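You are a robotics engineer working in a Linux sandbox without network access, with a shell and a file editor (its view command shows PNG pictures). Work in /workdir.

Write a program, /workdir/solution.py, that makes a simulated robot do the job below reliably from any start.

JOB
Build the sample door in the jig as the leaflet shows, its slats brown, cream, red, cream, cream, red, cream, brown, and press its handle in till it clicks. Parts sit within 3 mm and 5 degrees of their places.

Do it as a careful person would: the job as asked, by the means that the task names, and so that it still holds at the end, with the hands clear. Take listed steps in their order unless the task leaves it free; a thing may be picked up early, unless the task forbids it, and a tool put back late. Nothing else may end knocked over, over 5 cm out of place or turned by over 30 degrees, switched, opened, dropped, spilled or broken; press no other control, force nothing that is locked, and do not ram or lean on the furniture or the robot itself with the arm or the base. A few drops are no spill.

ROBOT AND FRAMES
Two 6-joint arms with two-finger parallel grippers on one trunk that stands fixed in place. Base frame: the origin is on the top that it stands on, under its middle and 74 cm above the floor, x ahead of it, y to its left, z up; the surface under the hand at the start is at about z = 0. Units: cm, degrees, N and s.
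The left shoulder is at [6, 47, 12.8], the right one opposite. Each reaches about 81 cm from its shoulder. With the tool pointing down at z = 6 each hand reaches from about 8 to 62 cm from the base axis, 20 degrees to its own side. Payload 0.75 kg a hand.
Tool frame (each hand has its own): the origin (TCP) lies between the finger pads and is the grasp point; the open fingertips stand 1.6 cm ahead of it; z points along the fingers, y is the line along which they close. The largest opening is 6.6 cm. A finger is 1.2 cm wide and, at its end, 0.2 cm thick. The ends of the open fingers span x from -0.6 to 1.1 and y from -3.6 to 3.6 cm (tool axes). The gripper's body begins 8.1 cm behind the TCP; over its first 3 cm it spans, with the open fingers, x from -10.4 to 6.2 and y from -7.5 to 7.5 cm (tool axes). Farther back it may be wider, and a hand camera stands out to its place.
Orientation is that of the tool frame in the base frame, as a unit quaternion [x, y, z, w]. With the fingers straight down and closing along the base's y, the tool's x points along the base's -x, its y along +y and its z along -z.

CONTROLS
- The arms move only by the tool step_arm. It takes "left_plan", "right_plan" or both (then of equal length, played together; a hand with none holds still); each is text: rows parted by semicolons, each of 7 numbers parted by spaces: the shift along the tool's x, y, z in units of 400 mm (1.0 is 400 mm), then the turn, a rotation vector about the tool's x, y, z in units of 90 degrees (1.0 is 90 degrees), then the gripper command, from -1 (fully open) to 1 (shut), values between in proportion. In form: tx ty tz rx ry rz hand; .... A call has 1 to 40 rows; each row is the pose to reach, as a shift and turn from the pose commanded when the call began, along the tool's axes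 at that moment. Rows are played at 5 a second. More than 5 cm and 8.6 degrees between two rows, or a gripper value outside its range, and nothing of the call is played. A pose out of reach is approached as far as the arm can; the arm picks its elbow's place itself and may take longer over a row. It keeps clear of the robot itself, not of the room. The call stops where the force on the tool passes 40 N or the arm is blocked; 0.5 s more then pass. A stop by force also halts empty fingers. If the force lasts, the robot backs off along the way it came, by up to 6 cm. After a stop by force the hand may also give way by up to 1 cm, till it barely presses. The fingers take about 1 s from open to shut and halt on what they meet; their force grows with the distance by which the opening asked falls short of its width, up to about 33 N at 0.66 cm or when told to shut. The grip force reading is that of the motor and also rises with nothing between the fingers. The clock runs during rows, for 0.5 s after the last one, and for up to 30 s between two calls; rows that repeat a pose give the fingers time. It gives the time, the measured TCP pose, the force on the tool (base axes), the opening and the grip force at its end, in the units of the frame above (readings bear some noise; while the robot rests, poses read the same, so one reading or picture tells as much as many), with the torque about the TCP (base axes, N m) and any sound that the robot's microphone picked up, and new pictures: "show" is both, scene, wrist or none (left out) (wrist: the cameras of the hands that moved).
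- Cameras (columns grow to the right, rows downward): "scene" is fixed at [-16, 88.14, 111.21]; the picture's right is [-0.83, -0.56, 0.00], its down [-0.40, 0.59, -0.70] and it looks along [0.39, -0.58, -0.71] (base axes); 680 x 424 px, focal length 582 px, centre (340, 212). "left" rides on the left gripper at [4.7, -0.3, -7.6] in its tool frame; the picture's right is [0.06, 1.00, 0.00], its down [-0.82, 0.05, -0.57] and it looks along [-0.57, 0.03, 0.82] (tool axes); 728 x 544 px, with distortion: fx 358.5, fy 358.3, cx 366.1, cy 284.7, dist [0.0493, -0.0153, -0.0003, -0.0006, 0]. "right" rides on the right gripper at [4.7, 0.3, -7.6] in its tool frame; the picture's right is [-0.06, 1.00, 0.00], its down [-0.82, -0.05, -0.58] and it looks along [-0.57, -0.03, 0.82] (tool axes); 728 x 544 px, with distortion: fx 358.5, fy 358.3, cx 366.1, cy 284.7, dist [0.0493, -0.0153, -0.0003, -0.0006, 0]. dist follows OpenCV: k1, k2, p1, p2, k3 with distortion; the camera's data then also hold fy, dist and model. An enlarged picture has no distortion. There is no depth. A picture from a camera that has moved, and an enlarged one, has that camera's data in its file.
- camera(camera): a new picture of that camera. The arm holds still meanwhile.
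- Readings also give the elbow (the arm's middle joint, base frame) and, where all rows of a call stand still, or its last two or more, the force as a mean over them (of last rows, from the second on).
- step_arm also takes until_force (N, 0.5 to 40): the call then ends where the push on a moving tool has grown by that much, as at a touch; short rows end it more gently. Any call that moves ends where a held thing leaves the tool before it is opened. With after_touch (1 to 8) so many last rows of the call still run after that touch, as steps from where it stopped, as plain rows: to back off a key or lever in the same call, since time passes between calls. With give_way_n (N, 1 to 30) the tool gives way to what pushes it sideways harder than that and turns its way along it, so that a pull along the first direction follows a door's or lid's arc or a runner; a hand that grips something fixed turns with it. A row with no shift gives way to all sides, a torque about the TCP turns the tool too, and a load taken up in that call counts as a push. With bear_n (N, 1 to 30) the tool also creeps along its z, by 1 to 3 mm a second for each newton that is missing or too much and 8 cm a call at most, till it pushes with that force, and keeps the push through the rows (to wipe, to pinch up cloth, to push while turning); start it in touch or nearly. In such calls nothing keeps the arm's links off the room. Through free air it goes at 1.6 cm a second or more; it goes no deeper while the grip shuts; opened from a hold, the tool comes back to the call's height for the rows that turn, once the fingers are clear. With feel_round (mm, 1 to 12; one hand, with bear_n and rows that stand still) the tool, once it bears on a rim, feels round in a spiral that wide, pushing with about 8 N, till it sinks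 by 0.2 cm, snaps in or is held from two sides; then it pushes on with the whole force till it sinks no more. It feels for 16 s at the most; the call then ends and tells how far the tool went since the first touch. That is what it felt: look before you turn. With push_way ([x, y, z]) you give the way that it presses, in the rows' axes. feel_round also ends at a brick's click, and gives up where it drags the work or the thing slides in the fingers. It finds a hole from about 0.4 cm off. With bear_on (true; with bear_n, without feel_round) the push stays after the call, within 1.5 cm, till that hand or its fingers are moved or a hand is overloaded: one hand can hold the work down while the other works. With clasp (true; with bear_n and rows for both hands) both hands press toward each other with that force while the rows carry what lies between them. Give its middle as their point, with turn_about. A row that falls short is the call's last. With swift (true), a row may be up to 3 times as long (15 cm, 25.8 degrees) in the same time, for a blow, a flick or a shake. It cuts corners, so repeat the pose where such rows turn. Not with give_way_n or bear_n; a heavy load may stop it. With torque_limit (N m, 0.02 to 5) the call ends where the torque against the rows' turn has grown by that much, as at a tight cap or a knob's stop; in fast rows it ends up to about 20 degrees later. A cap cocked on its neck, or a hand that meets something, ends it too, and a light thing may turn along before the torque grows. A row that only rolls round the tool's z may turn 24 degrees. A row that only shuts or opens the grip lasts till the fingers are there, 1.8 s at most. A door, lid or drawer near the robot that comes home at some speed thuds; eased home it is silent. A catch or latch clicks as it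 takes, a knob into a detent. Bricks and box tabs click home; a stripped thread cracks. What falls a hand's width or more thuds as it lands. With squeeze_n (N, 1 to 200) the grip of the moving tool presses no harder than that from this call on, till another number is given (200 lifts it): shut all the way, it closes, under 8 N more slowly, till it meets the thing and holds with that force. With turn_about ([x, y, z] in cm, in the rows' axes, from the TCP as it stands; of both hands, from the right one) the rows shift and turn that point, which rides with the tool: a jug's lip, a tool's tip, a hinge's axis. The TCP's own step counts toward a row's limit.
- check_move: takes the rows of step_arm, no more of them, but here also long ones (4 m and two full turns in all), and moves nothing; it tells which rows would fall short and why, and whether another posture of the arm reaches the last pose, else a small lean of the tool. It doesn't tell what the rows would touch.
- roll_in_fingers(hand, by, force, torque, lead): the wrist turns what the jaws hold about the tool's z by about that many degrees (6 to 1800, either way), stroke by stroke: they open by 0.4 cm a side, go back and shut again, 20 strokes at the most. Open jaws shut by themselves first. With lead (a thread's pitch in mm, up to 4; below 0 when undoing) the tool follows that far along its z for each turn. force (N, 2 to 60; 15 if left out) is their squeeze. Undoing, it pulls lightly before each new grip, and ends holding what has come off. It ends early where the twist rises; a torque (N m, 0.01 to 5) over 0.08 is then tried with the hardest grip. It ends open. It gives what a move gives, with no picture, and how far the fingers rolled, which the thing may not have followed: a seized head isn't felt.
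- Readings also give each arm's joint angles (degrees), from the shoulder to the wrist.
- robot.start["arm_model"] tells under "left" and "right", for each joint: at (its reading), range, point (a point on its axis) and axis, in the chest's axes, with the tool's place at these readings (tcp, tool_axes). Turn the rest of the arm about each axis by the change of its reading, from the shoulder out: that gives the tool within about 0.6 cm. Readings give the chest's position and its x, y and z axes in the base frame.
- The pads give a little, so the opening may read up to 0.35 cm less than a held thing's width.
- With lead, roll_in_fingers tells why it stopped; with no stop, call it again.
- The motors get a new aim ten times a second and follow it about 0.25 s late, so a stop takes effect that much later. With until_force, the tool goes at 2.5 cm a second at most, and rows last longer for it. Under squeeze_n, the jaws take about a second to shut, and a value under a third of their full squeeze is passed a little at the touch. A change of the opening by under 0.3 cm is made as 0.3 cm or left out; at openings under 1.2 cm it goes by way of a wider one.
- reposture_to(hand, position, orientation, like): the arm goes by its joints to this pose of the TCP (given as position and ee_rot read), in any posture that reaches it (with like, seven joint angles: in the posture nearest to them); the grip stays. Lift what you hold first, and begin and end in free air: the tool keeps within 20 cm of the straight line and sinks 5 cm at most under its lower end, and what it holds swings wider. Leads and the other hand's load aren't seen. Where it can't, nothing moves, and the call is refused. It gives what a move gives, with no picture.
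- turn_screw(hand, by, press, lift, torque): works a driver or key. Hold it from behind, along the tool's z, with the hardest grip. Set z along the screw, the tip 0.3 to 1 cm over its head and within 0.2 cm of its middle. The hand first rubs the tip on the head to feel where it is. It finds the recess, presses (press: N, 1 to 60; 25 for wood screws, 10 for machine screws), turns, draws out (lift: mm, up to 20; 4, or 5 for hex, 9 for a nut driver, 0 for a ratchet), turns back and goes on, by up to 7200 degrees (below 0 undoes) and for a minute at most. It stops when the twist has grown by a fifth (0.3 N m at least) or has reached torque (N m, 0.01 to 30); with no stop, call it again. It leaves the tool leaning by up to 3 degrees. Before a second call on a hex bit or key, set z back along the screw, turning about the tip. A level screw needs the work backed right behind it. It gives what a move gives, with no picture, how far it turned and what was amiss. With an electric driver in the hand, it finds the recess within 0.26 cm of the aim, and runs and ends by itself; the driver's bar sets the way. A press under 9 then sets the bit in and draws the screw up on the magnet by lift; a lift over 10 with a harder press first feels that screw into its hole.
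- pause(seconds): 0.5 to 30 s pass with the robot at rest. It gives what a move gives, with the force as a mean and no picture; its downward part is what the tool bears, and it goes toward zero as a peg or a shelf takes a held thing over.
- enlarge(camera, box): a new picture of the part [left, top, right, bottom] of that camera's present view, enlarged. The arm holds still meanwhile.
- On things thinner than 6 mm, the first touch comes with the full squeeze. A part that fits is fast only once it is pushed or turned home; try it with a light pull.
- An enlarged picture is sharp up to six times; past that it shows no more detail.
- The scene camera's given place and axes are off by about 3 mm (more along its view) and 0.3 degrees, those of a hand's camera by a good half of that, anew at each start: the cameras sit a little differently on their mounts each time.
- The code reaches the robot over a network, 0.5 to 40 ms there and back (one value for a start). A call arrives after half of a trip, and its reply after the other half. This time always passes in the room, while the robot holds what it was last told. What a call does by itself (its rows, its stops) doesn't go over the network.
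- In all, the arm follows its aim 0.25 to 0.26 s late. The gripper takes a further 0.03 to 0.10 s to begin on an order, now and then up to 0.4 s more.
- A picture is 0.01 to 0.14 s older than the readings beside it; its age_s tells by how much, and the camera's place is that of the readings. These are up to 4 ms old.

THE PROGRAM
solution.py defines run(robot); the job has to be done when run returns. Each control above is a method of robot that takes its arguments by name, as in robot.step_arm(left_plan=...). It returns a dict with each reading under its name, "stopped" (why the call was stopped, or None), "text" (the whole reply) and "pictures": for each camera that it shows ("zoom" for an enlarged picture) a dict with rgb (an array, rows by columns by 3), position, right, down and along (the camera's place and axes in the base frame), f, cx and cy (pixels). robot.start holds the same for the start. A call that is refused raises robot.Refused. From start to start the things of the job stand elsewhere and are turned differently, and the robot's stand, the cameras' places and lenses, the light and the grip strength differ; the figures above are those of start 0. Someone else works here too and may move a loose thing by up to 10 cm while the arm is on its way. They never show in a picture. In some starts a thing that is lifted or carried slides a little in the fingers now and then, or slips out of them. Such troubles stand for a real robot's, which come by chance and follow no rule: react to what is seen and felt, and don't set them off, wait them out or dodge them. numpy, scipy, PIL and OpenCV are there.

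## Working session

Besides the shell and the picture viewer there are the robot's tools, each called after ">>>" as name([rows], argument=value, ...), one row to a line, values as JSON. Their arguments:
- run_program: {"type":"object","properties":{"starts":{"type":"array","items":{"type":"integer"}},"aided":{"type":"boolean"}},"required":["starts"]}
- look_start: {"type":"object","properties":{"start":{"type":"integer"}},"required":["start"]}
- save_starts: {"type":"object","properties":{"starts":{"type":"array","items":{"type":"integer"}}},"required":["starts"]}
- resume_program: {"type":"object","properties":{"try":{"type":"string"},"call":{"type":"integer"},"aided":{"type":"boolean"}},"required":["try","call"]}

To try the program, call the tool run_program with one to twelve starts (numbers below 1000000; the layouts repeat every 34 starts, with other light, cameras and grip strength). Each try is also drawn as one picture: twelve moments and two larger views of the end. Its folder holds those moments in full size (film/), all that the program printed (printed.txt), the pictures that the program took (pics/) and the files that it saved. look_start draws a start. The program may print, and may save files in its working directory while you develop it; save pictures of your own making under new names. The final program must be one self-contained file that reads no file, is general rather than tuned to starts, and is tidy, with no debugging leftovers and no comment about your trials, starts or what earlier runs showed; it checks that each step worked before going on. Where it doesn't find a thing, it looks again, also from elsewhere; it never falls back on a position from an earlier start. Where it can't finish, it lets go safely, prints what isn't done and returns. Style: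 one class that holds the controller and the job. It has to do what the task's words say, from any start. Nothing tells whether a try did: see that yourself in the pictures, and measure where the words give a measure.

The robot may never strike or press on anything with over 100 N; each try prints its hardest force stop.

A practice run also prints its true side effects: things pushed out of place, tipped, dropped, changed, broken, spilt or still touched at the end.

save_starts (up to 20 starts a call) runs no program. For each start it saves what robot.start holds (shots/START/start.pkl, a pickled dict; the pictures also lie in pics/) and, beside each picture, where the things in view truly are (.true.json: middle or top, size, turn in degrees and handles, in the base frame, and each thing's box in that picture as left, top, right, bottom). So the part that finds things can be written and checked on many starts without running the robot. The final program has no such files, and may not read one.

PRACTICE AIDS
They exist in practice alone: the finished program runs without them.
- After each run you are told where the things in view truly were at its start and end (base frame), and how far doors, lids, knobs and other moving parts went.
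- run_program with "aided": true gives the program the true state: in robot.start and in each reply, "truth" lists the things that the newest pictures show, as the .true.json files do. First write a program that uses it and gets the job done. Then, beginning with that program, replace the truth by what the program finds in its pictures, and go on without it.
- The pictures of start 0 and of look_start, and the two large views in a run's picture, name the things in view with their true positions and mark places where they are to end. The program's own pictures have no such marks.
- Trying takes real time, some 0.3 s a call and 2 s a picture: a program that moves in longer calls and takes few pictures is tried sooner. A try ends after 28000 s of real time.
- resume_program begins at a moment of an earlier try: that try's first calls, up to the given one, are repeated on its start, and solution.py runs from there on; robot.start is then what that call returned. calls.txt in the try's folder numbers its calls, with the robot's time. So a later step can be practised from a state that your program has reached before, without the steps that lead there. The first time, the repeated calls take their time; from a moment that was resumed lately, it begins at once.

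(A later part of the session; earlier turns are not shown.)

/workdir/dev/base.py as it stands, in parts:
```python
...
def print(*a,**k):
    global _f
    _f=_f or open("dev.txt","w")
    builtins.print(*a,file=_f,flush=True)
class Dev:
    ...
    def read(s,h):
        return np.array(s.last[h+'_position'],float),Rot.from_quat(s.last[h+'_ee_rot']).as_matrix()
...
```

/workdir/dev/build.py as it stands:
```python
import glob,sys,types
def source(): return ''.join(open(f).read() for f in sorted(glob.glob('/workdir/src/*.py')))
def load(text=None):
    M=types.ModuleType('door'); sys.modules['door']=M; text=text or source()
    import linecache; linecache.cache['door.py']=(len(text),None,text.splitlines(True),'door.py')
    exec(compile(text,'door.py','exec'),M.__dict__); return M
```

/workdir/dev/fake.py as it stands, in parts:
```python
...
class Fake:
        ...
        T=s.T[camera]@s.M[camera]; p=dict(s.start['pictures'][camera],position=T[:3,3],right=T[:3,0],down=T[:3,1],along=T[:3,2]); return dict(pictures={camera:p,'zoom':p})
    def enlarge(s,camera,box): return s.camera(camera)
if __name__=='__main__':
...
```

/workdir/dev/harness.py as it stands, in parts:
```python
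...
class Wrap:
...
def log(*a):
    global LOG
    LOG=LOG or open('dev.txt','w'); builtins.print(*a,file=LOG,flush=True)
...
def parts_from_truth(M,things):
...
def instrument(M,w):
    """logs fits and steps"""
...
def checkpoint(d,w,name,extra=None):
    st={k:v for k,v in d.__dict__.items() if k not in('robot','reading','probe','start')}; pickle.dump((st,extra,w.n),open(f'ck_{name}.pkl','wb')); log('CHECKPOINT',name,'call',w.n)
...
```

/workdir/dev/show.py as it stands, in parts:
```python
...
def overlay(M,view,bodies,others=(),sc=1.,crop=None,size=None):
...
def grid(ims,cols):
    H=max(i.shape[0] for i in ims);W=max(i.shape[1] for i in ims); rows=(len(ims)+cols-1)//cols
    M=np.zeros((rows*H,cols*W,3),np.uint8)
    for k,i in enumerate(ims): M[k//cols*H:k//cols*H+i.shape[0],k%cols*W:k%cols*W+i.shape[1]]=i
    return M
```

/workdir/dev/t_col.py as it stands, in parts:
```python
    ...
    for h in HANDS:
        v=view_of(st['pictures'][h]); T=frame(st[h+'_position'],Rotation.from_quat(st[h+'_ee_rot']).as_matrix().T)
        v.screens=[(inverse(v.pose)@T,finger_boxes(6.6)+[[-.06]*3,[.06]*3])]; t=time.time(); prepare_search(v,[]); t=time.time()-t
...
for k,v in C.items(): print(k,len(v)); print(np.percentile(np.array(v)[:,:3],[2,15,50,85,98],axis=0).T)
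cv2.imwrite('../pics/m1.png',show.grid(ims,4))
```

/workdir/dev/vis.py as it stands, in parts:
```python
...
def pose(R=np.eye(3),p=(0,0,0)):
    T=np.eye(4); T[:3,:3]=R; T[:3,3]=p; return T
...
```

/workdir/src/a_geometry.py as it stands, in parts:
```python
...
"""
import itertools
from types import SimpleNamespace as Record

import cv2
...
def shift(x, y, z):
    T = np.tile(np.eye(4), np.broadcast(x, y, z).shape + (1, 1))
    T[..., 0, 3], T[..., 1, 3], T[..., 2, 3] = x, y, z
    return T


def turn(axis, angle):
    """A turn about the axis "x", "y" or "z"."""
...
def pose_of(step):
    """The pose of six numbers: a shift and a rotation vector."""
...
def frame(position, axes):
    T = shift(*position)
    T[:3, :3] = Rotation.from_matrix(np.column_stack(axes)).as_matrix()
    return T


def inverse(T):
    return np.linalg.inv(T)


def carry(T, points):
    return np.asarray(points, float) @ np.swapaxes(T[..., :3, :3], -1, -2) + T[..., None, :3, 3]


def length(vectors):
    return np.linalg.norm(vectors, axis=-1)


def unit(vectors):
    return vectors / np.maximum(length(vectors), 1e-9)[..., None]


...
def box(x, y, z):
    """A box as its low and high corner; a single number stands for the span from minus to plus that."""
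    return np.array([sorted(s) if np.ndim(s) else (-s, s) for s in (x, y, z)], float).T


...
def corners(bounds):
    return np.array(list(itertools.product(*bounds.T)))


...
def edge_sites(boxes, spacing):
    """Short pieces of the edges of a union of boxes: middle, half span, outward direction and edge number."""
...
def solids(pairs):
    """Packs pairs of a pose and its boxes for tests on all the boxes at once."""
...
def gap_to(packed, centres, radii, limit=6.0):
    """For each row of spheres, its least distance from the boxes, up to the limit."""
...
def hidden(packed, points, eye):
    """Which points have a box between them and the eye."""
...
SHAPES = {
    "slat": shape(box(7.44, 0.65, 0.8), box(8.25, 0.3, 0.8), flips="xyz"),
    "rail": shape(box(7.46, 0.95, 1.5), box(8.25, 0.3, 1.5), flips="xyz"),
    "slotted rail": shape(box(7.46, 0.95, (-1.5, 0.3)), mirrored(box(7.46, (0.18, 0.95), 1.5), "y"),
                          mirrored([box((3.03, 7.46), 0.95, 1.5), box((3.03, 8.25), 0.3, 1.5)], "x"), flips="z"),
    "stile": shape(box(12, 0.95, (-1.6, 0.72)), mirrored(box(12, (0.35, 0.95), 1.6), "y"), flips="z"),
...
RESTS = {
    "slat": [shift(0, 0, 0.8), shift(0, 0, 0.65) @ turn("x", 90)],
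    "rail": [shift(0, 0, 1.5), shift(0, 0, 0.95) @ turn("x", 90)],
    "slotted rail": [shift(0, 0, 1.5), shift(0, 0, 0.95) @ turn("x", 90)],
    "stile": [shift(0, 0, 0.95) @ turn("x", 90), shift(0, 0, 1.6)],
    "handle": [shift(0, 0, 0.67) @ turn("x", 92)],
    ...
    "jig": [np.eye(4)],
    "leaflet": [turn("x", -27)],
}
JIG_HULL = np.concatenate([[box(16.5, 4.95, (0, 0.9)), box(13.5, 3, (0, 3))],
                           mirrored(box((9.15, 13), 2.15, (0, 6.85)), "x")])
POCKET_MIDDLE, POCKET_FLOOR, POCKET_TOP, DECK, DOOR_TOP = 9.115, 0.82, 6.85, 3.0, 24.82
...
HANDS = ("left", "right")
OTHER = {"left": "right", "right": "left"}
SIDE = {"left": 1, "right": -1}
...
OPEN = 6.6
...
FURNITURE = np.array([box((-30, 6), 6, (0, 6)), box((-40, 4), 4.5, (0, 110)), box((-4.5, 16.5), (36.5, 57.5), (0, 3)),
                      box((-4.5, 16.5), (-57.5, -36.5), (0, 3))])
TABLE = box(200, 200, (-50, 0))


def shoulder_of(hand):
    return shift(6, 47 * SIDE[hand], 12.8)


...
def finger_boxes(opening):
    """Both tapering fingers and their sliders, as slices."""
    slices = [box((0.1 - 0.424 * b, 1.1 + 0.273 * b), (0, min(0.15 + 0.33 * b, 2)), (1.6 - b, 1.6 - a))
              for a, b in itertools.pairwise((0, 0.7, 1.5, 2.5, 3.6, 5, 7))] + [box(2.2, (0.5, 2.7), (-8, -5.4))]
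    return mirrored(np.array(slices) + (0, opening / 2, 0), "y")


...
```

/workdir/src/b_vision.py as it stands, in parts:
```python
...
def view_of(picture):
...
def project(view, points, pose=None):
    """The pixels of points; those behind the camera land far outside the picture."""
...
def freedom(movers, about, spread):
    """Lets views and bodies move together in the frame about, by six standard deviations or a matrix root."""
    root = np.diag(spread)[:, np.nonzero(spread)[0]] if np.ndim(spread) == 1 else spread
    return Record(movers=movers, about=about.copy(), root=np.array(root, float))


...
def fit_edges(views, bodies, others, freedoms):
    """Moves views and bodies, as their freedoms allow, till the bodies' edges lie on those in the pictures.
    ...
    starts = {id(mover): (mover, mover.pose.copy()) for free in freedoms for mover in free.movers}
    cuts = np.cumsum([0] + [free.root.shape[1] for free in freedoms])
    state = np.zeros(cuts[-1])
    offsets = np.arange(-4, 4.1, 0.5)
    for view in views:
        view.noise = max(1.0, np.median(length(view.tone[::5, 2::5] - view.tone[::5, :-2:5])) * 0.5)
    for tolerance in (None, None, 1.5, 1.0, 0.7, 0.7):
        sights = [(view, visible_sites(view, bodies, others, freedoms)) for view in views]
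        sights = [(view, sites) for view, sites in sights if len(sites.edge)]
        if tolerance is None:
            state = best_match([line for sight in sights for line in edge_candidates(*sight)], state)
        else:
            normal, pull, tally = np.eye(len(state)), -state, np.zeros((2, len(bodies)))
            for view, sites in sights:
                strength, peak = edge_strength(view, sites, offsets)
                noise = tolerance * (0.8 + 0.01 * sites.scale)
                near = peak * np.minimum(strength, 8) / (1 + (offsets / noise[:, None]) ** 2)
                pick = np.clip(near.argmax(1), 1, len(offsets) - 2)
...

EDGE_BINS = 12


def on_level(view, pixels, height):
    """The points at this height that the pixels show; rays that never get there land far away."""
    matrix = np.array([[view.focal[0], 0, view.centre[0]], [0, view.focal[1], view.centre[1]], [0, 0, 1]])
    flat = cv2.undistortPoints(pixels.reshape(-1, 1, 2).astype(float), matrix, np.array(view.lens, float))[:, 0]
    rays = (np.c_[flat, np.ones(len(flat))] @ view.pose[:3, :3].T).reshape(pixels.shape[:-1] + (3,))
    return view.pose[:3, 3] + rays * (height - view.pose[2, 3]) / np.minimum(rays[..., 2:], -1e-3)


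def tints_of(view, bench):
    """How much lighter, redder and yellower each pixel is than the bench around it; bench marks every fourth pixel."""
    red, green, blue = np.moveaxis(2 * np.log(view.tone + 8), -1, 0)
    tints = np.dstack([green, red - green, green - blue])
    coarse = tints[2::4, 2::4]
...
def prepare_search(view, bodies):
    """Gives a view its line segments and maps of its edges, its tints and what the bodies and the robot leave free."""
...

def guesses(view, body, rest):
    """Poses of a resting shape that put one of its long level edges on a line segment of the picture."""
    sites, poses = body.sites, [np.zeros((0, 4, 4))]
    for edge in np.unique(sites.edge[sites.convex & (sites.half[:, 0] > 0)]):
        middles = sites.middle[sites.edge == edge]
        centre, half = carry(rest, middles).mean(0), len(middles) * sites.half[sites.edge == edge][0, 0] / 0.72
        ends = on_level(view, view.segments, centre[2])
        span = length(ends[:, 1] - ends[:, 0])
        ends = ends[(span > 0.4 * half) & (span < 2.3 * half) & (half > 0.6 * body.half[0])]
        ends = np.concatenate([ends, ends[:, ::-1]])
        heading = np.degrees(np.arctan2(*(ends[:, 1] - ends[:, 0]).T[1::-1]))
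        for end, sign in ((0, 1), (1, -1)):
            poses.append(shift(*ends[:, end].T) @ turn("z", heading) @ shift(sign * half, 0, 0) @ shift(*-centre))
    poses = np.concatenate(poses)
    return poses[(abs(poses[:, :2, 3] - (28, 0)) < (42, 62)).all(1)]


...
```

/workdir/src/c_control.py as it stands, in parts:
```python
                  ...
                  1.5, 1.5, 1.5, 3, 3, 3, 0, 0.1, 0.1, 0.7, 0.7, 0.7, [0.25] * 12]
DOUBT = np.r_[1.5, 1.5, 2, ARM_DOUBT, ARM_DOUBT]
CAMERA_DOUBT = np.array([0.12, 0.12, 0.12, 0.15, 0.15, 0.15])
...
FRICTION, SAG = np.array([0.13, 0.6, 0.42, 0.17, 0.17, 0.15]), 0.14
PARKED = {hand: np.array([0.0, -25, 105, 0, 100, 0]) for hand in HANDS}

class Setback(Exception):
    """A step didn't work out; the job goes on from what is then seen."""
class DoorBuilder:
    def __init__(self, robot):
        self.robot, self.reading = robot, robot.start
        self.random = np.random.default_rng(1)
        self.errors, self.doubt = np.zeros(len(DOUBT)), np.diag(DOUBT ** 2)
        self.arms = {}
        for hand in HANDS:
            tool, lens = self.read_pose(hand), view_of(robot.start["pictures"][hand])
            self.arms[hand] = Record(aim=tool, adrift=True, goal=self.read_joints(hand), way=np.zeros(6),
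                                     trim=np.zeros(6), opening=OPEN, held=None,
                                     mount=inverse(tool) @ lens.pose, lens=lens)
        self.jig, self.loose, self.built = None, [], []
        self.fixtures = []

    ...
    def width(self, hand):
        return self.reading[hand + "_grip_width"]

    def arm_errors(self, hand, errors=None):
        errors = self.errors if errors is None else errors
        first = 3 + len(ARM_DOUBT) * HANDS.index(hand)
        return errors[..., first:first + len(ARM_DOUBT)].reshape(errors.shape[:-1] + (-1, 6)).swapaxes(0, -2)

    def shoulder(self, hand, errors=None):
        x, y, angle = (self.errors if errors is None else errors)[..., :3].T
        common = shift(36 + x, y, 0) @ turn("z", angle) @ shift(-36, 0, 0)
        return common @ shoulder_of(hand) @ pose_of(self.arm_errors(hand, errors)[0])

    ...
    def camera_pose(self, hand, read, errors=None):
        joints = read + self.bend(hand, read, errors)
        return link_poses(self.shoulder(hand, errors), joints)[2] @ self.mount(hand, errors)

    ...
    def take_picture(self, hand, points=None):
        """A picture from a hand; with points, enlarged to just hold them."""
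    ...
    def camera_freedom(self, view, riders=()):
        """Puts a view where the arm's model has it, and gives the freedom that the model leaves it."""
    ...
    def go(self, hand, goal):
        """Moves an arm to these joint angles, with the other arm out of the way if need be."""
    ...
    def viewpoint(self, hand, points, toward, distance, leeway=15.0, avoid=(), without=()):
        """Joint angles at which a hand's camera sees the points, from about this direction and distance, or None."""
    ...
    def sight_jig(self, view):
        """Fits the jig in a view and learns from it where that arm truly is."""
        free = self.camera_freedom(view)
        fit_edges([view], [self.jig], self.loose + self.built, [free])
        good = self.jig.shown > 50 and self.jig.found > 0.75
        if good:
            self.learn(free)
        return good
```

View /workdir/pics/m1.png

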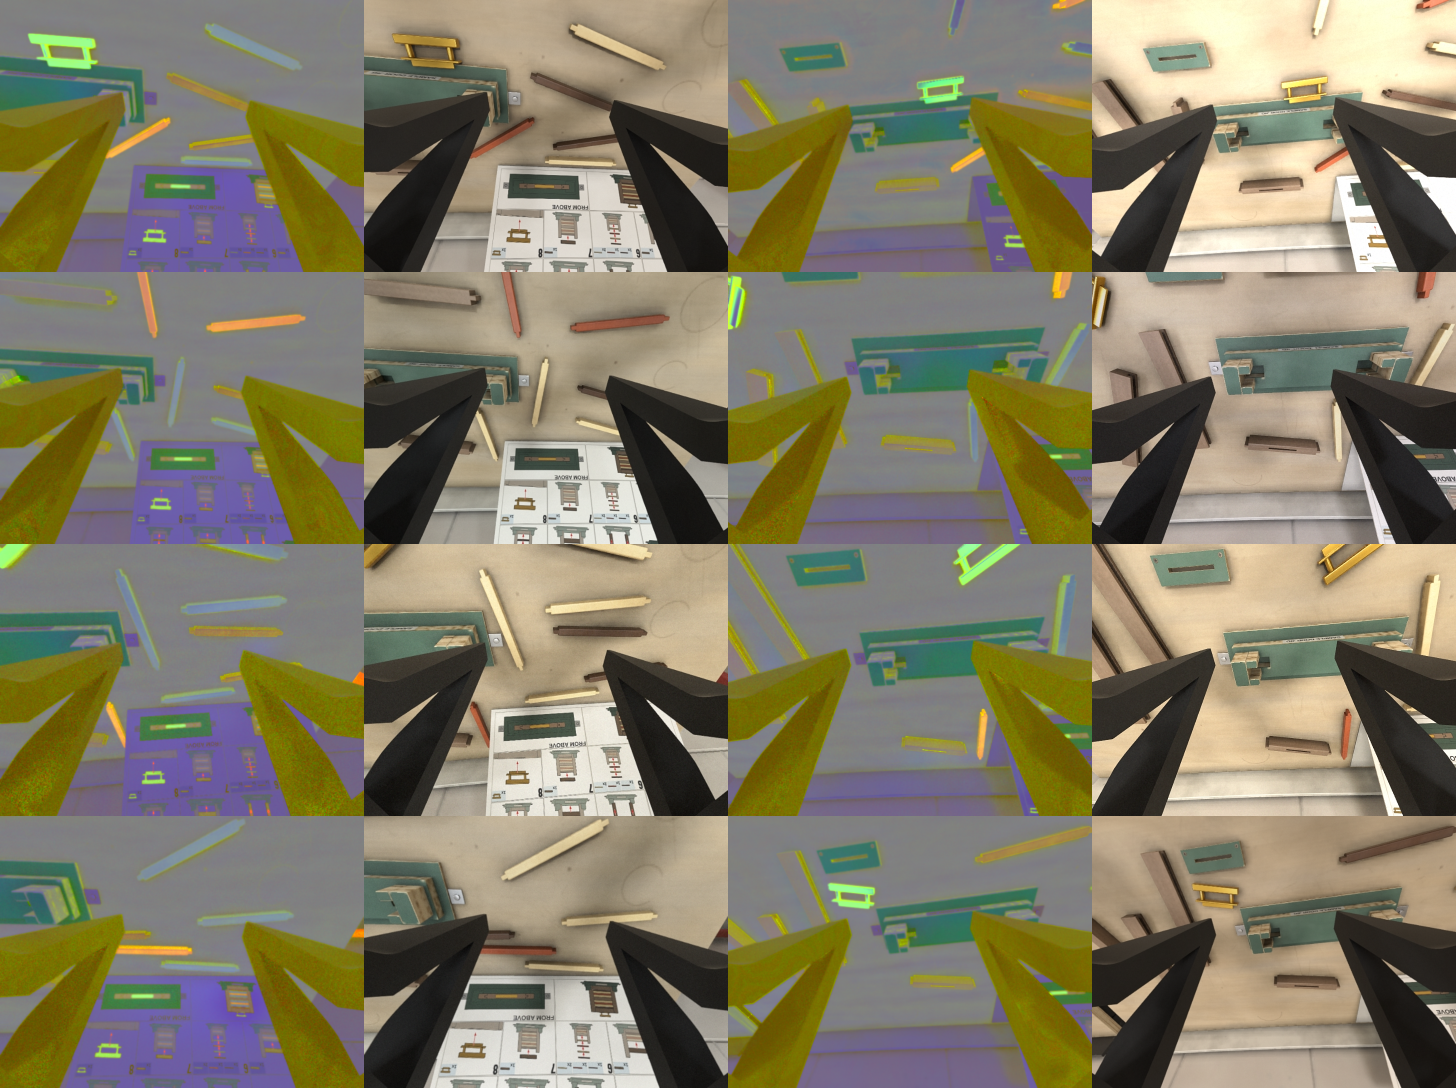

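```bash
cd /workdir/dev; python edit.py <<'E'
@@ on_level
def tints_of(view, bench):
    """How much lighter, redder and yellower each pixel is than the bench around it; bench marks every fourth pixel."""
    red, green, blue = np.moveaxis(2 * np.log(view.tone + 8), -1, 0)
    tints = np.dstack([green, red - green, green - blue])
    coarse, unclipped = tints[2::4, 2::4], view.tone[2::4, 2::4, 0] < 252
    wooden = bench & unclipped & (coarse[..., 1] > 0.02) & (coarse[..., 2] > 0.03)
    base = np.zeros_like(coarse) + np.median(coarse[wooden] if wooden.any() else coarse.reshape(-1, 3), 0)
    for spread, dark, light in ((16, -0.6, 0.4), (9, -0.3, 0.2), (6, -0.17, 0.12)):
        off = coarse - base
        off[..., 1:] *= unclipped[..., None]
        plain = bench & (abs(off[..., 1:]) < (0.04, 0.08)).all(-1) & (off[..., 0] > dark) & (off[..., 0] < light)
        sums = np.dstack([off, np.ones_like(off[..., 0])]) * plain[..., None]
        near, wide = (cv2.GaussianBlur(sums, (0, 0), s) for s in (spread, 20))
        base += np.dstack([near[..., :1] / (near[..., 3:] + 0.02), wide[..., 1:3] / (wide[..., 3:] + 0.02)])
    tints -= cv2.resize(base, view.size)
    tints[..., 1] = np.where(view.tone[..., 0] < 252, tints[..., 1], np.maximum(tints[..., 1], 0))
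    return tints


def likeness(tints, stuff):
    """From 1 where the tints lie well within those of this stuff to -1 where they lie well outside."""
    low, high = TINTS[stuff]
    return np.clip((np.minimum(tints - low, high - tints) / (0.08, 0.025, 0.05)).min(-1), -1, 1)


def look_up(view, points):
    x, y = np.moveaxis(np.rint(project(view, points)).clip(0, view.size - 1).astype(int), -1, 0)
    return view.tints[y, x], view.free[y, x]


def outline_score(view, model, stuffs, poses):
    """For poses of a shape: how well the picture bears them out, the stuff that fits best and the share in view."""
    sites = model.sites
    middle, half, out = sites.middle[sites.convex], sites.half[sites.convex], sites.out[sites.convex]
    facing = unit(carry(inverse(poses), view.pose[None, :3, 3]) - middle) * out
    which, site = np.nonzero(facing.max(-1) > 0)
    front, back = facing[which, site].max(-1), facing[which, site].min(-1)
    centres, halves, outs = (carry(poses, points)[which, site] for points in (middle, middle + half, middle + 0.3 * out))
    centre, along = project(view, centres), project(view, halves) - project(view, centres)
    x, y = np.rint(centre).clip(0, view.size - 1).astype(int).T
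    edge = view.edges[np.rint(np.arctan2(along[:, 1], along[:, 0]) / np.pi * EDGE_BINS).astype(int) % EDGE_BINS, y, x]
    weight = np.minimum(length(along) / 2.5, 1) * np.minimum(front / 0.3, 1) * np.where(half[site, 0] > 0, 1, 1.5)
    tints, free = look_up(view, outs)
    rim = weight * view.free[y, x] * free * (back < 0) * (abs(outs[:, 2] - centres[:, 2]) < 5)

    def mean(values, weights):
        return np.bincount(which, values * weights, len(poses)) / (np.bincount(which, weights, len(poses)) + 1.5)
    up = poses[0, 2, :3].round()
    top, seen = look_up(view, carry(poses, model.tops[tuple(up)]))
    fills = np.array([(likeness(top, stuff) * seen).sum(1) / (seen.sum(1) + 1.5) for stuff in stuffs])
    score = 2 * mean(edge, weight * view.free[y, x]) + 1.5 * fills.max(0) + mean(likeness(tints, "bench"), rim)
    return score / 4.5, fills.argmax(0), mean(view.free[y, x], weight)


def search(view, kind, rest, random, count=24):
    """The most likely places of a resting thing in a prepared view, each with its score and its share in view."""
    model, stuffs = SHAPES[kind], STUFFS[kind]
    poses = guesses(view, model, rest)
    if not len(poses):
        return []

    def rate(poses):
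        score, stuff, share = outline_score(view, model, stuffs, poses.reshape(-1, 4, 4) @ rest)
        return [a.reshape(poses.shape[:-2]) for a in (score + 0.3 * np.minimum(share, 0.6), score, stuff, share)]
    rank, best = rate(poses)[0], []
    while len(best) < count and rank.max() > 0.1:
        best.append(poses[rank.argmax()])
        near = inverse(best[-1]) @ poses
        rank[(abs(near[:, :2, 3]) < (3, 0.5)).all(1) & (near[:, 0, 0] > 0.995)] = -np.inf
    if not best:
        return []
    poses, sway = np.array(best), (np.arange(30) % 2)[:, None]
    for scale in (1, 0.5, 0.25, 0.15):
        along, across, angle = random.normal(0, scale, (3, 30, len(poses))) * (np.arange(30) > 0)[:, None]
        tries = poses @ shift(1.6 * along * (1 - 0.8 * sway), 0.25 * across * sway, 0) @ turn("z", 1.5 * angle * sway)
        rank, *rated = rate(tries)
        poses, score, stuff, share = (a[rank.argmax(0), np.arange(len(poses))] for a in (tries, *rated))
    return [Record(kind=kind, shape=model, pose=poses[k] @ rest, stuff=stuffs[stuff[k]], score=score[k], share=share[k])
            for k in np.argsort(-score)]
@@ delete edge_score tint
E
python - <<'E'
s=open('../src/b_vision.py').read()
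s=s.replace('''EDGE_BINS = 12
''','''EDGE_BINS = 12
# How much lighter, redder and yellower than the bench each stuff looks, as logarithms.
TINTS = {
    "bench": box((-1.2, 0.17), (-0.09, 0.055), 0.13),
    "cream": box((0.11, 1), (-0.17, 0.08), (-0.11, 0.3)),
    "red": box((-1.5, 0.2), (0.28, 1), (-0.2, 0.4)),
    "brown": box((-2, -0.2), (0.05, 0.28), (-0.2, 0.2)),
    "oak": box((-1.3, -0.04), (0.025, 0.22), (-0.2, 0.17)),
    "brass": box(3, (-0.3, 0.6), (0.25, 3)),
    "green": box((-1.3, 0.2), (-0.7, -0.16), 0.3),
    "paper": box((-0.45, 1.5), (-0.3, 0.02), (-0.7, -0.1)),
}
STUFFS = {"slat": ("cream", "red", "brown"), "rail": ("oak",), "slotted rail": ("oak",), "stile": ("oak",),
          "handle": ("brass",), "stand": ("green",), "jig": ("green",), "leaflet": ("paper",)}
''')
s=s.replace("def guesses(view, body, rest)","def guesses(view, model, rest)").replace("sites, poses = body.sites, [np.zeros((0, 4, 4))]","sites, poses = model.sites, [np.zeros((0, 4, 4))]").replace("(half > 0.6 * body.half[0])","(half > 0.6 * model.half[0])")
open('../src/b_vision.py','w').write(s)
E
python edit.py <<'E'
@@ edge_sites
def top_spots(boxes, up, count=48):
    """Points spread over what shows of a union of boxes from the side up."""
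    low, high, axis = boxes[:, 0].min(0), boxes[:, 1].max(0), np.argmax(np.abs(up))
    spots = low + (high - low) * (np.arange(4 * count)[:, None] * (0.618034, 0.754878, 0.56984) % 1)
    over = np.delete((spots[:, None] > boxes[:, 0] + 0.2) & (spots[:, None] < boxes[:, 1] - 0.2), axis, -1).all(-1)
    spots[:, axis] = up[axis] * np.where(over, (up[axis] * boxes[:, :, axis]).max(1), -np.inf).max(1)
    return spots[over.any(1)][:count]


def shape(*groups, flips="", spacing=1.5):
    """A rigid shape made of boxes; flips names the axes about which half a turn leaves it as it is."""
    boxes = np.concatenate([np.reshape(group, (-1, 2, 3)) for group in groups])
    bounds = np.array([boxes[:, 0].min(0), boxes[:, 1].max(0)])
    return Record(boxes=boxes, bounds=bounds, half=bounds[1], sites=edge_sites(boxes, spacing),
                  tops={up: top_spots(boxes, up) for up in ((0, 0, 1), (0, 1, 0), (0, -1, 0))},
                  flips=np.array([np.eye(4)] + [turn(axis, 180) for axis in flips]))
E
sed -i 's/"leaflet": \[turn("x", -27)\]/"leaflet": [turn("x", -27)]/' ../src/a_geometry.py
python - <<'E'
s=open('../src/b_vision.py').read()
s=s.replace('''    up = poses[0, 2, :3].round()
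    top, seen = look_up(view, carry(poses, model.tops[tuple(up)]))
''','''    top, seen = look_up(view, carry(poses, model.tops[max(model.tops, key=lambda up: poses[0, 2, :3] @ up)]))
''')
open('../src/b_vision.py','w').write(s)
s=open('../src/a_geometry.py').read()
s=s.replace("for up in ((0, 0, 1), (0, 1, 0), (0, -1, 0))},","for up in ((0, 0, 1), (0, 1, 0), (0, -1, 0))\n                        if len(top_spots(boxes, up))},")
open('../src/a_geometry.py','w').write(s)
E
cat > t_det.py <<'E'
from harness import *
M=build.load(); globals().update({k:v for k,v in M.__dict__.items() if k[0]!='_'})
ims=[]; rnd=np.random.default_rng(0)
for run in('010_start0','010_start6'):
  L=[e for e in pickle.load(open(f'../runs/{run}/log.pkl','rb')) if 'box' not in e and e['cam']!='scene']
  for e in L[2::2][:6]:
    v=view_of(e['pic']); r=e['reading']; h=e['cam']
    T=frame(r[h+'_position'],Rotation.from_quat(r[h+'_ee_rot']).as_matrix().T)
    v.screens=[(inverse(v.pose)@T,finger_boxes(r[h+'_grip_width'])+[[-.06]*3,[.06]*3])]
    t=time.time(); prepare_search(v,[]); t1=time.time(); F=[]
    for k in RESTS: F+=search(v,k,RESTS[k][0],rnd)
    F.sort(key=lambda f:-f.score); K=[]
    for f in F:
        if f.score>.35 and f.share>.35 and all(length(f.pose[:2,3]-k.pose[:2,3])>3 for k in K): K.append(f)
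    print(h,len(v.segments),'%.1f %.1f'%(t1-t,time.time()-t1))
    im=show.overlay(M,v,K) if K else v.rgb[...,::-1].copy()
    for f in K: cv2.putText(im,f'{f.kind[:4]if f.kind!="slat" else f.stuff}{f.score*100:.0f}',tuple(project(v,f.pose[None,:3,3])[0].astype(int).tolist()),0,.6,(255,0,0),2)
    ims.append(cv2.resize(im[:440],None,fx=.66,fy=.66,interpolation=cv2.INTER_AREA))
cv2.imwrite('../pics/m1.png',show.grid(ims,3))
E
python t_col.py && python t_det.py
```

```text
deleted edge_score
deleted tint
0.1560354232788086
maple 38
[[ 0.19  0.27  0.32  0.4   0.44]
 [-0.04 -0.01  0.    0.02  0.03]
 [ 0.01  0.06  0.08  0.1   0.11]]
green 65
[[-0.56 -0.45 -0.36 -0.31 -0.29]
 [-0.3  -0.29 -0.28 -0.28 -0.27]
 [-0.07 -0.06 -0.05 -0.05 -0.04]]
oak 24
[[-0.68 -0.57 -0.29 -0.03 -0.01]
 [ 0.03  0.05  0.07  0.1   0.11]
 [-0.03 -0.02 -0.    0.05  0.07]]
walnut 24
[[-0.75 -0.68 -0.57 -0.47 -0.37]
 [ 0.1   0.12  0.13  0.15  0.18]
 [-0.04 -0.02 -0.01  0.02  0.06]]
cherry 17
[[-0.55 -0.51 -0.4  -0.3  -0.24]
 [ 0.37  0.42  0.45  0.48  0.5 ]
 [ 0.06  0.1   0.12  0.16  0.2 ]]
left 206 0.2 1.9
left 164 0.2 1.7
left 168 0.1 2.2
left 187 0.1 2.0
left 133 0.1 1.6
left 136 0.1 1.8
left 273 0.1 2.3
left 190 0.1 2.1
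left 164 0.1 2.1
left 204 0.2 2.3
left 230 0.2 2.4
left 160 0.1 2.1
```

View /workdir/pics/m1.png

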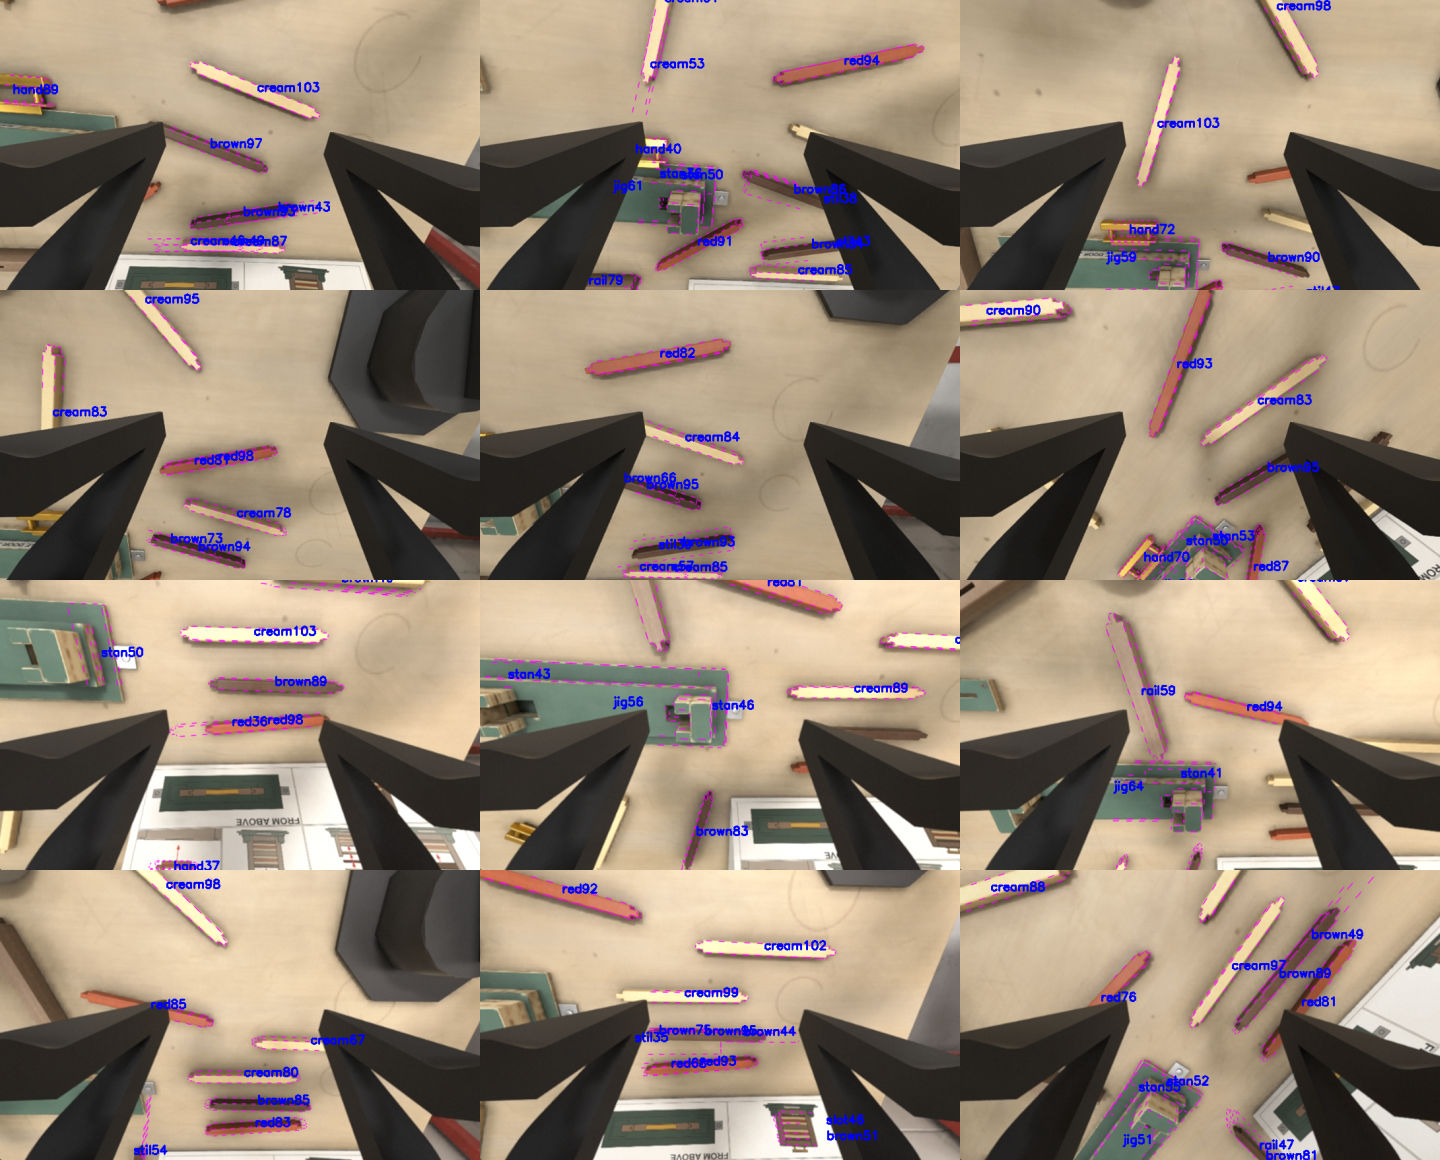

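```bash
cd /workdir/dev; python edit.py <<'E'
@@ guesses
def polish(view, kind, rest, poses, random):
    """Moves places on the bench to where the picture bears a resting thing out best; gives them as sightings."""
    model, stuffs, sway = SHAPES[kind], STUFFS[kind], (np.arange(24) % 2)[:, None]
    for scale in (1, 0.6, 0.3, 0.15):
        along, across, angle = random.normal(0, scale, (3, 24, len(poses))) * (np.arange(24) > 0)[:, None]
        tries = poses @ shift(1.6 * along * (1 - 0.8 * sway), 0.25 * across * sway, 0) @ turn("z", 1.5 * angle * sway)
        rated = [a.reshape(24, -1) for a in outline_score(view, model, stuffs, tries.reshape(-1, 4, 4) @ rest)]
        best = (rated[0] + 0.3 * np.minimum(rated[2], 0.6)).argmax(0)
        poses, scores, choices, shares = (a[best, np.arange(len(poses))] for a in (tries, *rated))
    ranks = scores + 0.6 * shares - 0.005 * length(poses[:, :3, 3] - view.pose[:3, 3])
    return [Record(kind=kind, shape=model, pose=pose @ rest, stuff=stuffs[choice], score=score, share=share, rank=rank)
            for pose, choice, score, share, rank in zip(poses, choices, scores, shares, ranks)]


def search(view, kind, rest, random, count=20):
    """The likely sightings of a resting thing in a prepared view."""
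    poses, best = guesses(view, SHAPES[kind], rest), []
    if len(poses):
        top, seen = look_up(view, carry(poses @ rest, top_of(SHAPES[kind], rest)[::4]))
        poses = poses[np.max([((likeness(top, stuff) > 0) * seen).sum(1) for stuff in STUFFS[kind]], 0) >= 2]
    if len(poses):
        score, _, share = outline_score(view, SHAPES[kind], STUFFS[kind], poses @ rest)
        rank = score + 0.3 * np.minimum(share, 0.6)
        while len(best) < count and rank.max() > 0.25:
            best.append(poses[rank.argmax()])
            near = inverse(best[-1]) @ poses
            rank[(abs(near[:, :2, 3]) < (3, 0.5)).all(1) & (near[:, 0, 0] > 0.995)] = -np.inf
    return polish(view, kind, rest, np.array(best), random) if best else []


def covered(view, thing, others):
    """The share of a thing's top that lies, in the picture, within the other things."""
    if not others:
        return 0.0
    eye, spots = view.pose[:3, 3], carry(thing.pose, top_of(thing.shape, thing.pose))
    beyond = eye + (spots - eye) * (1 + 8 / length(spots - eye))[:, None]
    return hidden(solids([(other.pose, other.shape.bounds + [[-0.2], [0.2]]) for other in others]), beyond, eye).mean()
@@ shape
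def top_of(model, pose):
    return model.tops[max(model.tops, key=lambda up: pose[2, :3] @ up)]
@@ room
    def room(self, without=()):
        """Everything that stands in the arms' way, as pairs of a pose and boxes."""
        pairs = [(np.eye(4), TABLE), (np.eye(4), FURNITURE)]
        leaflet = self.fixtures.get("leaflet")
        if leaflet:
            wall = box((leaflet.pose[0, 3] + 19, 150), 150, (0, 150))
            pairs += [(leaflet.pose, box(22, (0, 15), (0, 30))), (np.eye(4), wall)]
        else:
            pairs += [(np.eye(4), UNSEEN_BACK)]
        pairs += [(self.jig.pose, JIG_HULL)] if self.jig else [(np.eye(4), box(70, 40, (0, 8)))]
        things = self.loose + self.built + [thing for thing in self.fixtures.values() if thing is not leaflet]
        return pairs + [(thing.pose, thing.shape.bounds) for thing in things if not among(thing, without)]
@@ length
def among(thing, things):
    return any(thing is other for other in things)
E
python - <<'E'
s=open('../src/b_vision.py').read()
s=s.replace("model.tops[max(model.tops, key=lambda up: poses[0, 2, :3] @ up)]","top_of(model, poses[0])")
s=s.replace(" * (abs(outs[:, 2] - centres[:, 2]) < 5)"," * (centres[:, 2] < 8)")
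open('../src/b_vision.py','w').write(s)
s=open('../src/a_geometry.py').read()
s=s.replace("TABLE = box(200, 200, (-50, 0))\n","TABLE = box(200, 200, (-50, 0))\nUNSEEN_BACK = np.array([box((43, 150), 150, (0, 14)), box((50, 150), 150, (0, 28)), box((60, 150), 150, (0, 150))])\n")
s=s.replace('''JIG_HULL =''','''SLATS = ("brown", "cream", "red", "cream", "cream", "red", "cream", "brown")
STEPS = ([("stile", "oak")] * 2 + [("rail", "oak")] + [("slat", stuff) for stuff in SLATS[:4]] + [("rail", "oak")]
         + [("slat", stuff) for stuff in SLATS[4:]] + [("slotted rail", "oak"), ("handle", "brass")])
JIG_HULL =''')
open('../src/a_geometry.py','w').write(s)
s=open('../src/c_control.py').read()
s=s.replace("self.fixtures = []","self.fixtures, self.unseen = {}, np.ones(BENCH.shape[:2])")
s=s.replace("DOUBT = np.r_[1.5, 1.5, 2,","DOUBT = np.r_[2, 2, 4,")
s=s.replace("PARKED =","BENCH = np.stack(np.meshgrid(np.arange(-6, 70, 3.0), np.arange(-60, 58, 3.0), 0, indexing=\"ij\"), -1)[:, :, 0]\nPARKED =")
open('../src/c_control.py','w').write(s)
open('../src/d_survey.py','w').write('''
    # ------------------------------------------------------------ finding things

    def look_from(self, hand, points, toward, distance, leeway=15.0, zoom=False, without=()):
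        """Takes a hand's camera to where it sees the points and gives its view, or None where it can't get there."""
        joints = self.viewpoint(hand, points, toward, distance, leeway, without=without)
        if joints is None:
            return None
        if not self.arms[hand].held:
            self.arms[hand].opening = OPEN
        try:
            self.go(hand, joints)
        except Setback:
            return None
        return self.take_picture(hand, points if zoom else None)

    def find_jig(self):
        """Looks over the middle of the bench till the jig shows, then from many sides to learn how the arms truly stand."""
        views = []
        for attempt in range(16):
            hand = HANDS[attempt % 2]
            middle = np.array([34, 4 * SIDE[hand], 0]) + self.random.normal(0, attempt, 3) * (0.7, 1.5, 0)
            view = self.look_from(hand, middle + corners(box(9, 20, 0)), (-0.45, 0.3 * SIDE[hand], 1), 40)
            if view is None:
                continue
            prepare_search(view, [])
            views.append(view)
            for jig in sorted(search(view, "jig", np.eye(4), self.random), key=lambda jig: -jig.rank)[:3]:
                self.jig = jig
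                if jig.score > 0.4 and jig.share > 0.6 and self.sight_jig(view):
                    break
                self.jig = None
            if self.jig:
                break
        else:
            raise Setback("the jig isn't to be seen")
        self.jig.pose = self.jig.pose @ turn("z", 180 * (self.jig.pose[1, 0] < 0))
        points = carry(self.jig.pose, corners(box(12, 2, POCKET_TOP))[1::2])
        sides = [(-0.3, 0.5, 1), (-1, 0.5, 1), (0.2, 1, 1), (-0.5, 1, 0.5), (-1, 0.2, 0.5)]
        for hand in (hand, OTHER[hand]):
            good = 0
            for side in 3 * sides:
                view = self.look_from(hand, points, np.multiply(side, (1, SIDE[hand], 1)), 25, without=[self.jig])
                good += bool(view and self.sight_jig(view))
                if good == len(sides):
                    break
            if good < 3:
                raise Setback(f"the {hand} camera can't make out the jig")
        self.jig.pose = shoulder_of(hand) @ pose_of(self.arm_errors(hand)[0]) @ inverse(self.shoulder(hand)) @ self.jig.pose
        self.errors[:3] = 0

    def find_leaflet(self):
        """Finds the leaflet, which stands within the arms' reach, and with it the wall behind."""
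        for attempt in range(8):
            hand = HANDS[attempt % 4 == 3]
            middle = np.array([self.jig.pose[0, 3] + 18, 28 * SIDE[hand] + self.random.normal(0, 3 * attempt), 6])
            view = self.look_from(hand, middle + corners(box(4, 24, 6)), (-1, 0.1 * SIDE[hand], 0.9), 48)
            if view is None:
                continue
            prepare_search(view, [self.jig])
            for leaflet in sorted(search(view, "leaflet", RESTS["leaflet"][0], self.random), key=lambda s: -s.rank)[:4]:
                standing = freedom([leaflet], shift(*leaflet.pose[:3, 3]), [0.5, 1, 0, 0, 1, 2])
                fit_edges([view], [leaflet], [], [self.camera_freedom(view), standing])
                if leaflet.score > 0.35 and leaflet.share > 0.45 and leaflet.found > 0.5 and leaflet.pose[0, 1] > 0:
                    self.fixtures["leaflet"] = leaflet
                    return

    def missing(self):
        """The kinds and stuffs of the parts that are neither built in, nor held, nor known on the bench."""
        held = [arm.held for arm in self.arms.values() if arm.held]
        return Counter(STEPS) - Counter((part.kind, part.stuff) for part in self.built + self.loose + held)

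    def notice(self, view, fallen=False):
        """Brings what is known of the bench up to date with a view; fallen parts may lie on any side."""
        fixed = [self.jig, *self.fixtures.values(), *self.built]
        prepare_search(view, fixed)
        kinds = {kind for kind, _ in STEPS[len(self.built):]} | ({"stand"} - set(self.fixtures))
        sightings, kept = [sighting for kind in sorted(kinds) for rest in RESTS[kind][:1 + fallen]
                           for sighting in search(view, kind, rest, self.random)], []
        for sighting in sorted(sightings, key=lambda sighting: -sighting.rank):
            if sighting.score > 0.5 and sighting.share > 0.45 and covered(view, sighting, kept) < 0.3:
                kept.append(sighting)
        for part in self.loose:
            place = shift(*part.pose[:2, 3], 0) @ turn("z", np.degrees(np.arctan2(*part.pose[1::-1, 0])))
            again = polish(view, part.kind, inverse(place) @ part.pose, place[None], self.random)[0]
            if again.share > 0.75 and covered(view, part, [other for other in self.loose if other is not part]) < 0.2:
                part.rank = min(part.rank, again.rank + 0.2)
        self.loose = [part for part in self.loose if part.rank > 0.75]
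        for sighting in kept:
            rivals = [part for part in self.loose if max(covered(view, sighting, [part]), covered(view, part, [sighting])) > 0.4]
            if sighting.kind == "stand":
                if sighting.rank > 1:
                    self.fixtures["stand"] = sighting
            elif sighting.rank > max([0.75] + [part.rank for part in rivals]):
                self.loose = [part for part in self.loose if not among(part, rivals)] + [sighting]
        near = length(BENCH - view.pose[:3, 3]) < 55
        self.unseen *= 1 - 0.85 * cv2.blur((look_up(view, BENCH)[1] & near).astype(float), (3, 3)) ** 2

    def search_bench(self, done, looks, fallen=False):
        """Looks where the bench has been seen least, till done() holds; tells whether it does."""
        for _ in range(looks):
            if done():
                break
            open_bench = gap_to(solids(self.room(self.loose)[1:]), BENCH[:, :, None] + (0, 0, 1), np.zeros(1)) > 0.5
            wanted = cv2.GaussianBlur(self.unseen * open_bench, (0, 0), 2.5) * open_bench
            spot = BENCH[np.unravel_index(wanted.argmax(), wanted.shape)]
            hand = HANDS[int(spot[1] + self.random.normal(0, 4) < 0)]
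            hand = OTHER[hand] if self.arms[hand].held else hand
            patch = length(BENCH - spot) < 13
            toward = unit(np.array([20, 25 * SIDE[hand], 70]) - spot)
            view = self.look_from(hand, BENCH[patch & open_bench][::2], toward, 35, without=self.loose)
            self.unseen[patch] *= 0.6
            if view:
                self.sight_jig(view)
                view.pose = self.camera_pose(hand, view.read)
                self.notice(view, fallen)
        return done()

    def survey(self):
        self.find_jig()
        self.find_leaflet()
        self.search_bench(lambda: not self.missing() and "stand" in self.fixtures, 24)
''')
s=open('../src/a_geometry.py').read()
s=s.replace("import itertools\n","import itertools\nfrom collections import Counter\n")
open('../src/a_geometry.py','w').write(s)
s=open('../src/c_control.py').read()
s=s.replace('''        free = self.camera_freedom(view)
        fit_edges([view], [self.jig]''','''        free = self.camera_freedom(view)
        fit_edges([view], [self.jig]''')
open('../src/c_control.py','w').write(s)
s=open('../src/b_vision.py').read()
s=s.replace('''        sights = [(view, sites) for view, sites in sights if len(sites.edge)]
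''','''        sights = [(view, sites) for view, sites in sights if len(sites.edge)]
''')
open('../src/b_vision.py','w').write(s)
E
cat >> harness.py <<'E'
def true_parts(M,st):
    import json
    return parts_from_truth(M,json.load(open(f'/workdir/shots/{st%34}/pics/000_scene.true.json'))['things'])[0]
def compare(M,d,T):
    out=[]; used=set(); E=[]
    for t in T:
        stuff={'walnut':'brown','maple':'cream','cherry':'red'}.get(t.wood,t.wood)
        p=min(d.loose,key=lambda p:M.length(p.pose[:2,3]-t.pose[:2,3]),default=None); e=p.pose[:2,3]-t.pose[:2,3] if p else np.array([99,99])
        if M.length(e)>4: out.append(f'MISSED {t.kind} {stuff} {t.pose[:2,3]}'); continue
        used.add(id(p)); E.append([*e,p.rank])
        if (p.kind,p.stuff)!=(t.kind,stuff): out.append(f'WRONG {t.kind} {stuff} as {p.kind} {p.stuff} {t.pose[:2,3]} r{p.rank:.2f}')
        elif p.kind in('stile','handle') and p.pose[:3,2]@t.pose[:3,2]<0: out.append(f'FLIP {p.kind}')
    out+=[f'EXTRA {p.kind} {p.stuff} {p.pose[:2,3]} r{p.rank:.2f}' for p in d.loose if id(p) not in used]
    E=np.array(E).reshape(-1,3); m=np.median(E[:,:2],0)
    return f'offset {m} worst {M.length(E[:,:2]-m).max(initial=0):.1f} minrank {E[:,2].min(initial=9):.2f} '+'; '.join(out)
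def keep_views(M):
    f=M.DoorBuilder.take_picture; V=[]
    def g(s,*a,**k):
        v=f(s,*a,**k); V.append(M.Record(**{a:b for a,b in v.__dict__.items() if a!='tone'})); return v
    M.DoorBuilder.take_picture=g; return V
E
cat > ../solution.py <<'E'
import sys; sys.path.insert(0,'/workdir/dev')
from harness import *
M=build.load(); globals().update({k:v for k,v in M.__dict__.items() if k[0]!='_'})
def run(robot):
    w=Wrap(robot); instrument(M,w); M.SAVE=False; st=int(os.getcwd().split('start')[-1]); d=DoorBuilder(w); V=keep_views(M)
    try:
        d.find_jig(); log('JIG',d.jig.pose[:2,3],d.jig.pose[:2,0],w.time,len(V)); n=len(V)
        d.find_leaflet(); l=d.fixtures.get('leaflet'); log('LEAFLET',l and (l.pose[:3,3],l.pose[:3,1],l.score,l.share,l.found),w.time,len(V)); m=len(V)
        d.search_bench(lambda: not d.missing() and "stand" in d.fixtures, 24); log('SURVEY',w.time,len(V)-m,compare(M,d,true_parts(M,st)),list(d.fixtures))
        checkpoint(d,w,'survey',(n,m))
    except Exception: log(traceback.format_exc())
    log('end',w.time,w.real); pickle.dump(V,open('V.pkl','wb'))
E
sed -i 's/^    def enlarge(s,camera,box)/    def reposture_to(s,**k): return dict(s.r,stopped=None)\n    def enlarge(s,camera,box)/' fake.py; python fake.py; cat /tmp/start3/dev.txt | tail -12
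```

```text
Traceback (most recent call last):
  File "/workdir/solution.py", line 7, in run
    d.find_jig(); log('JIG',d.jig.pose[:2,3],d.jig.pose[:2,0],w.time,len(V)); n=len(V)
    ~~~~~~~~~~^^
  File "door.py", line 1034, in find_jig
    raise Setback("the jig isn't to be seen")
door.Setback: the jig isn't to be seen

end 53.800000000000004 0.0027399063110351562
```

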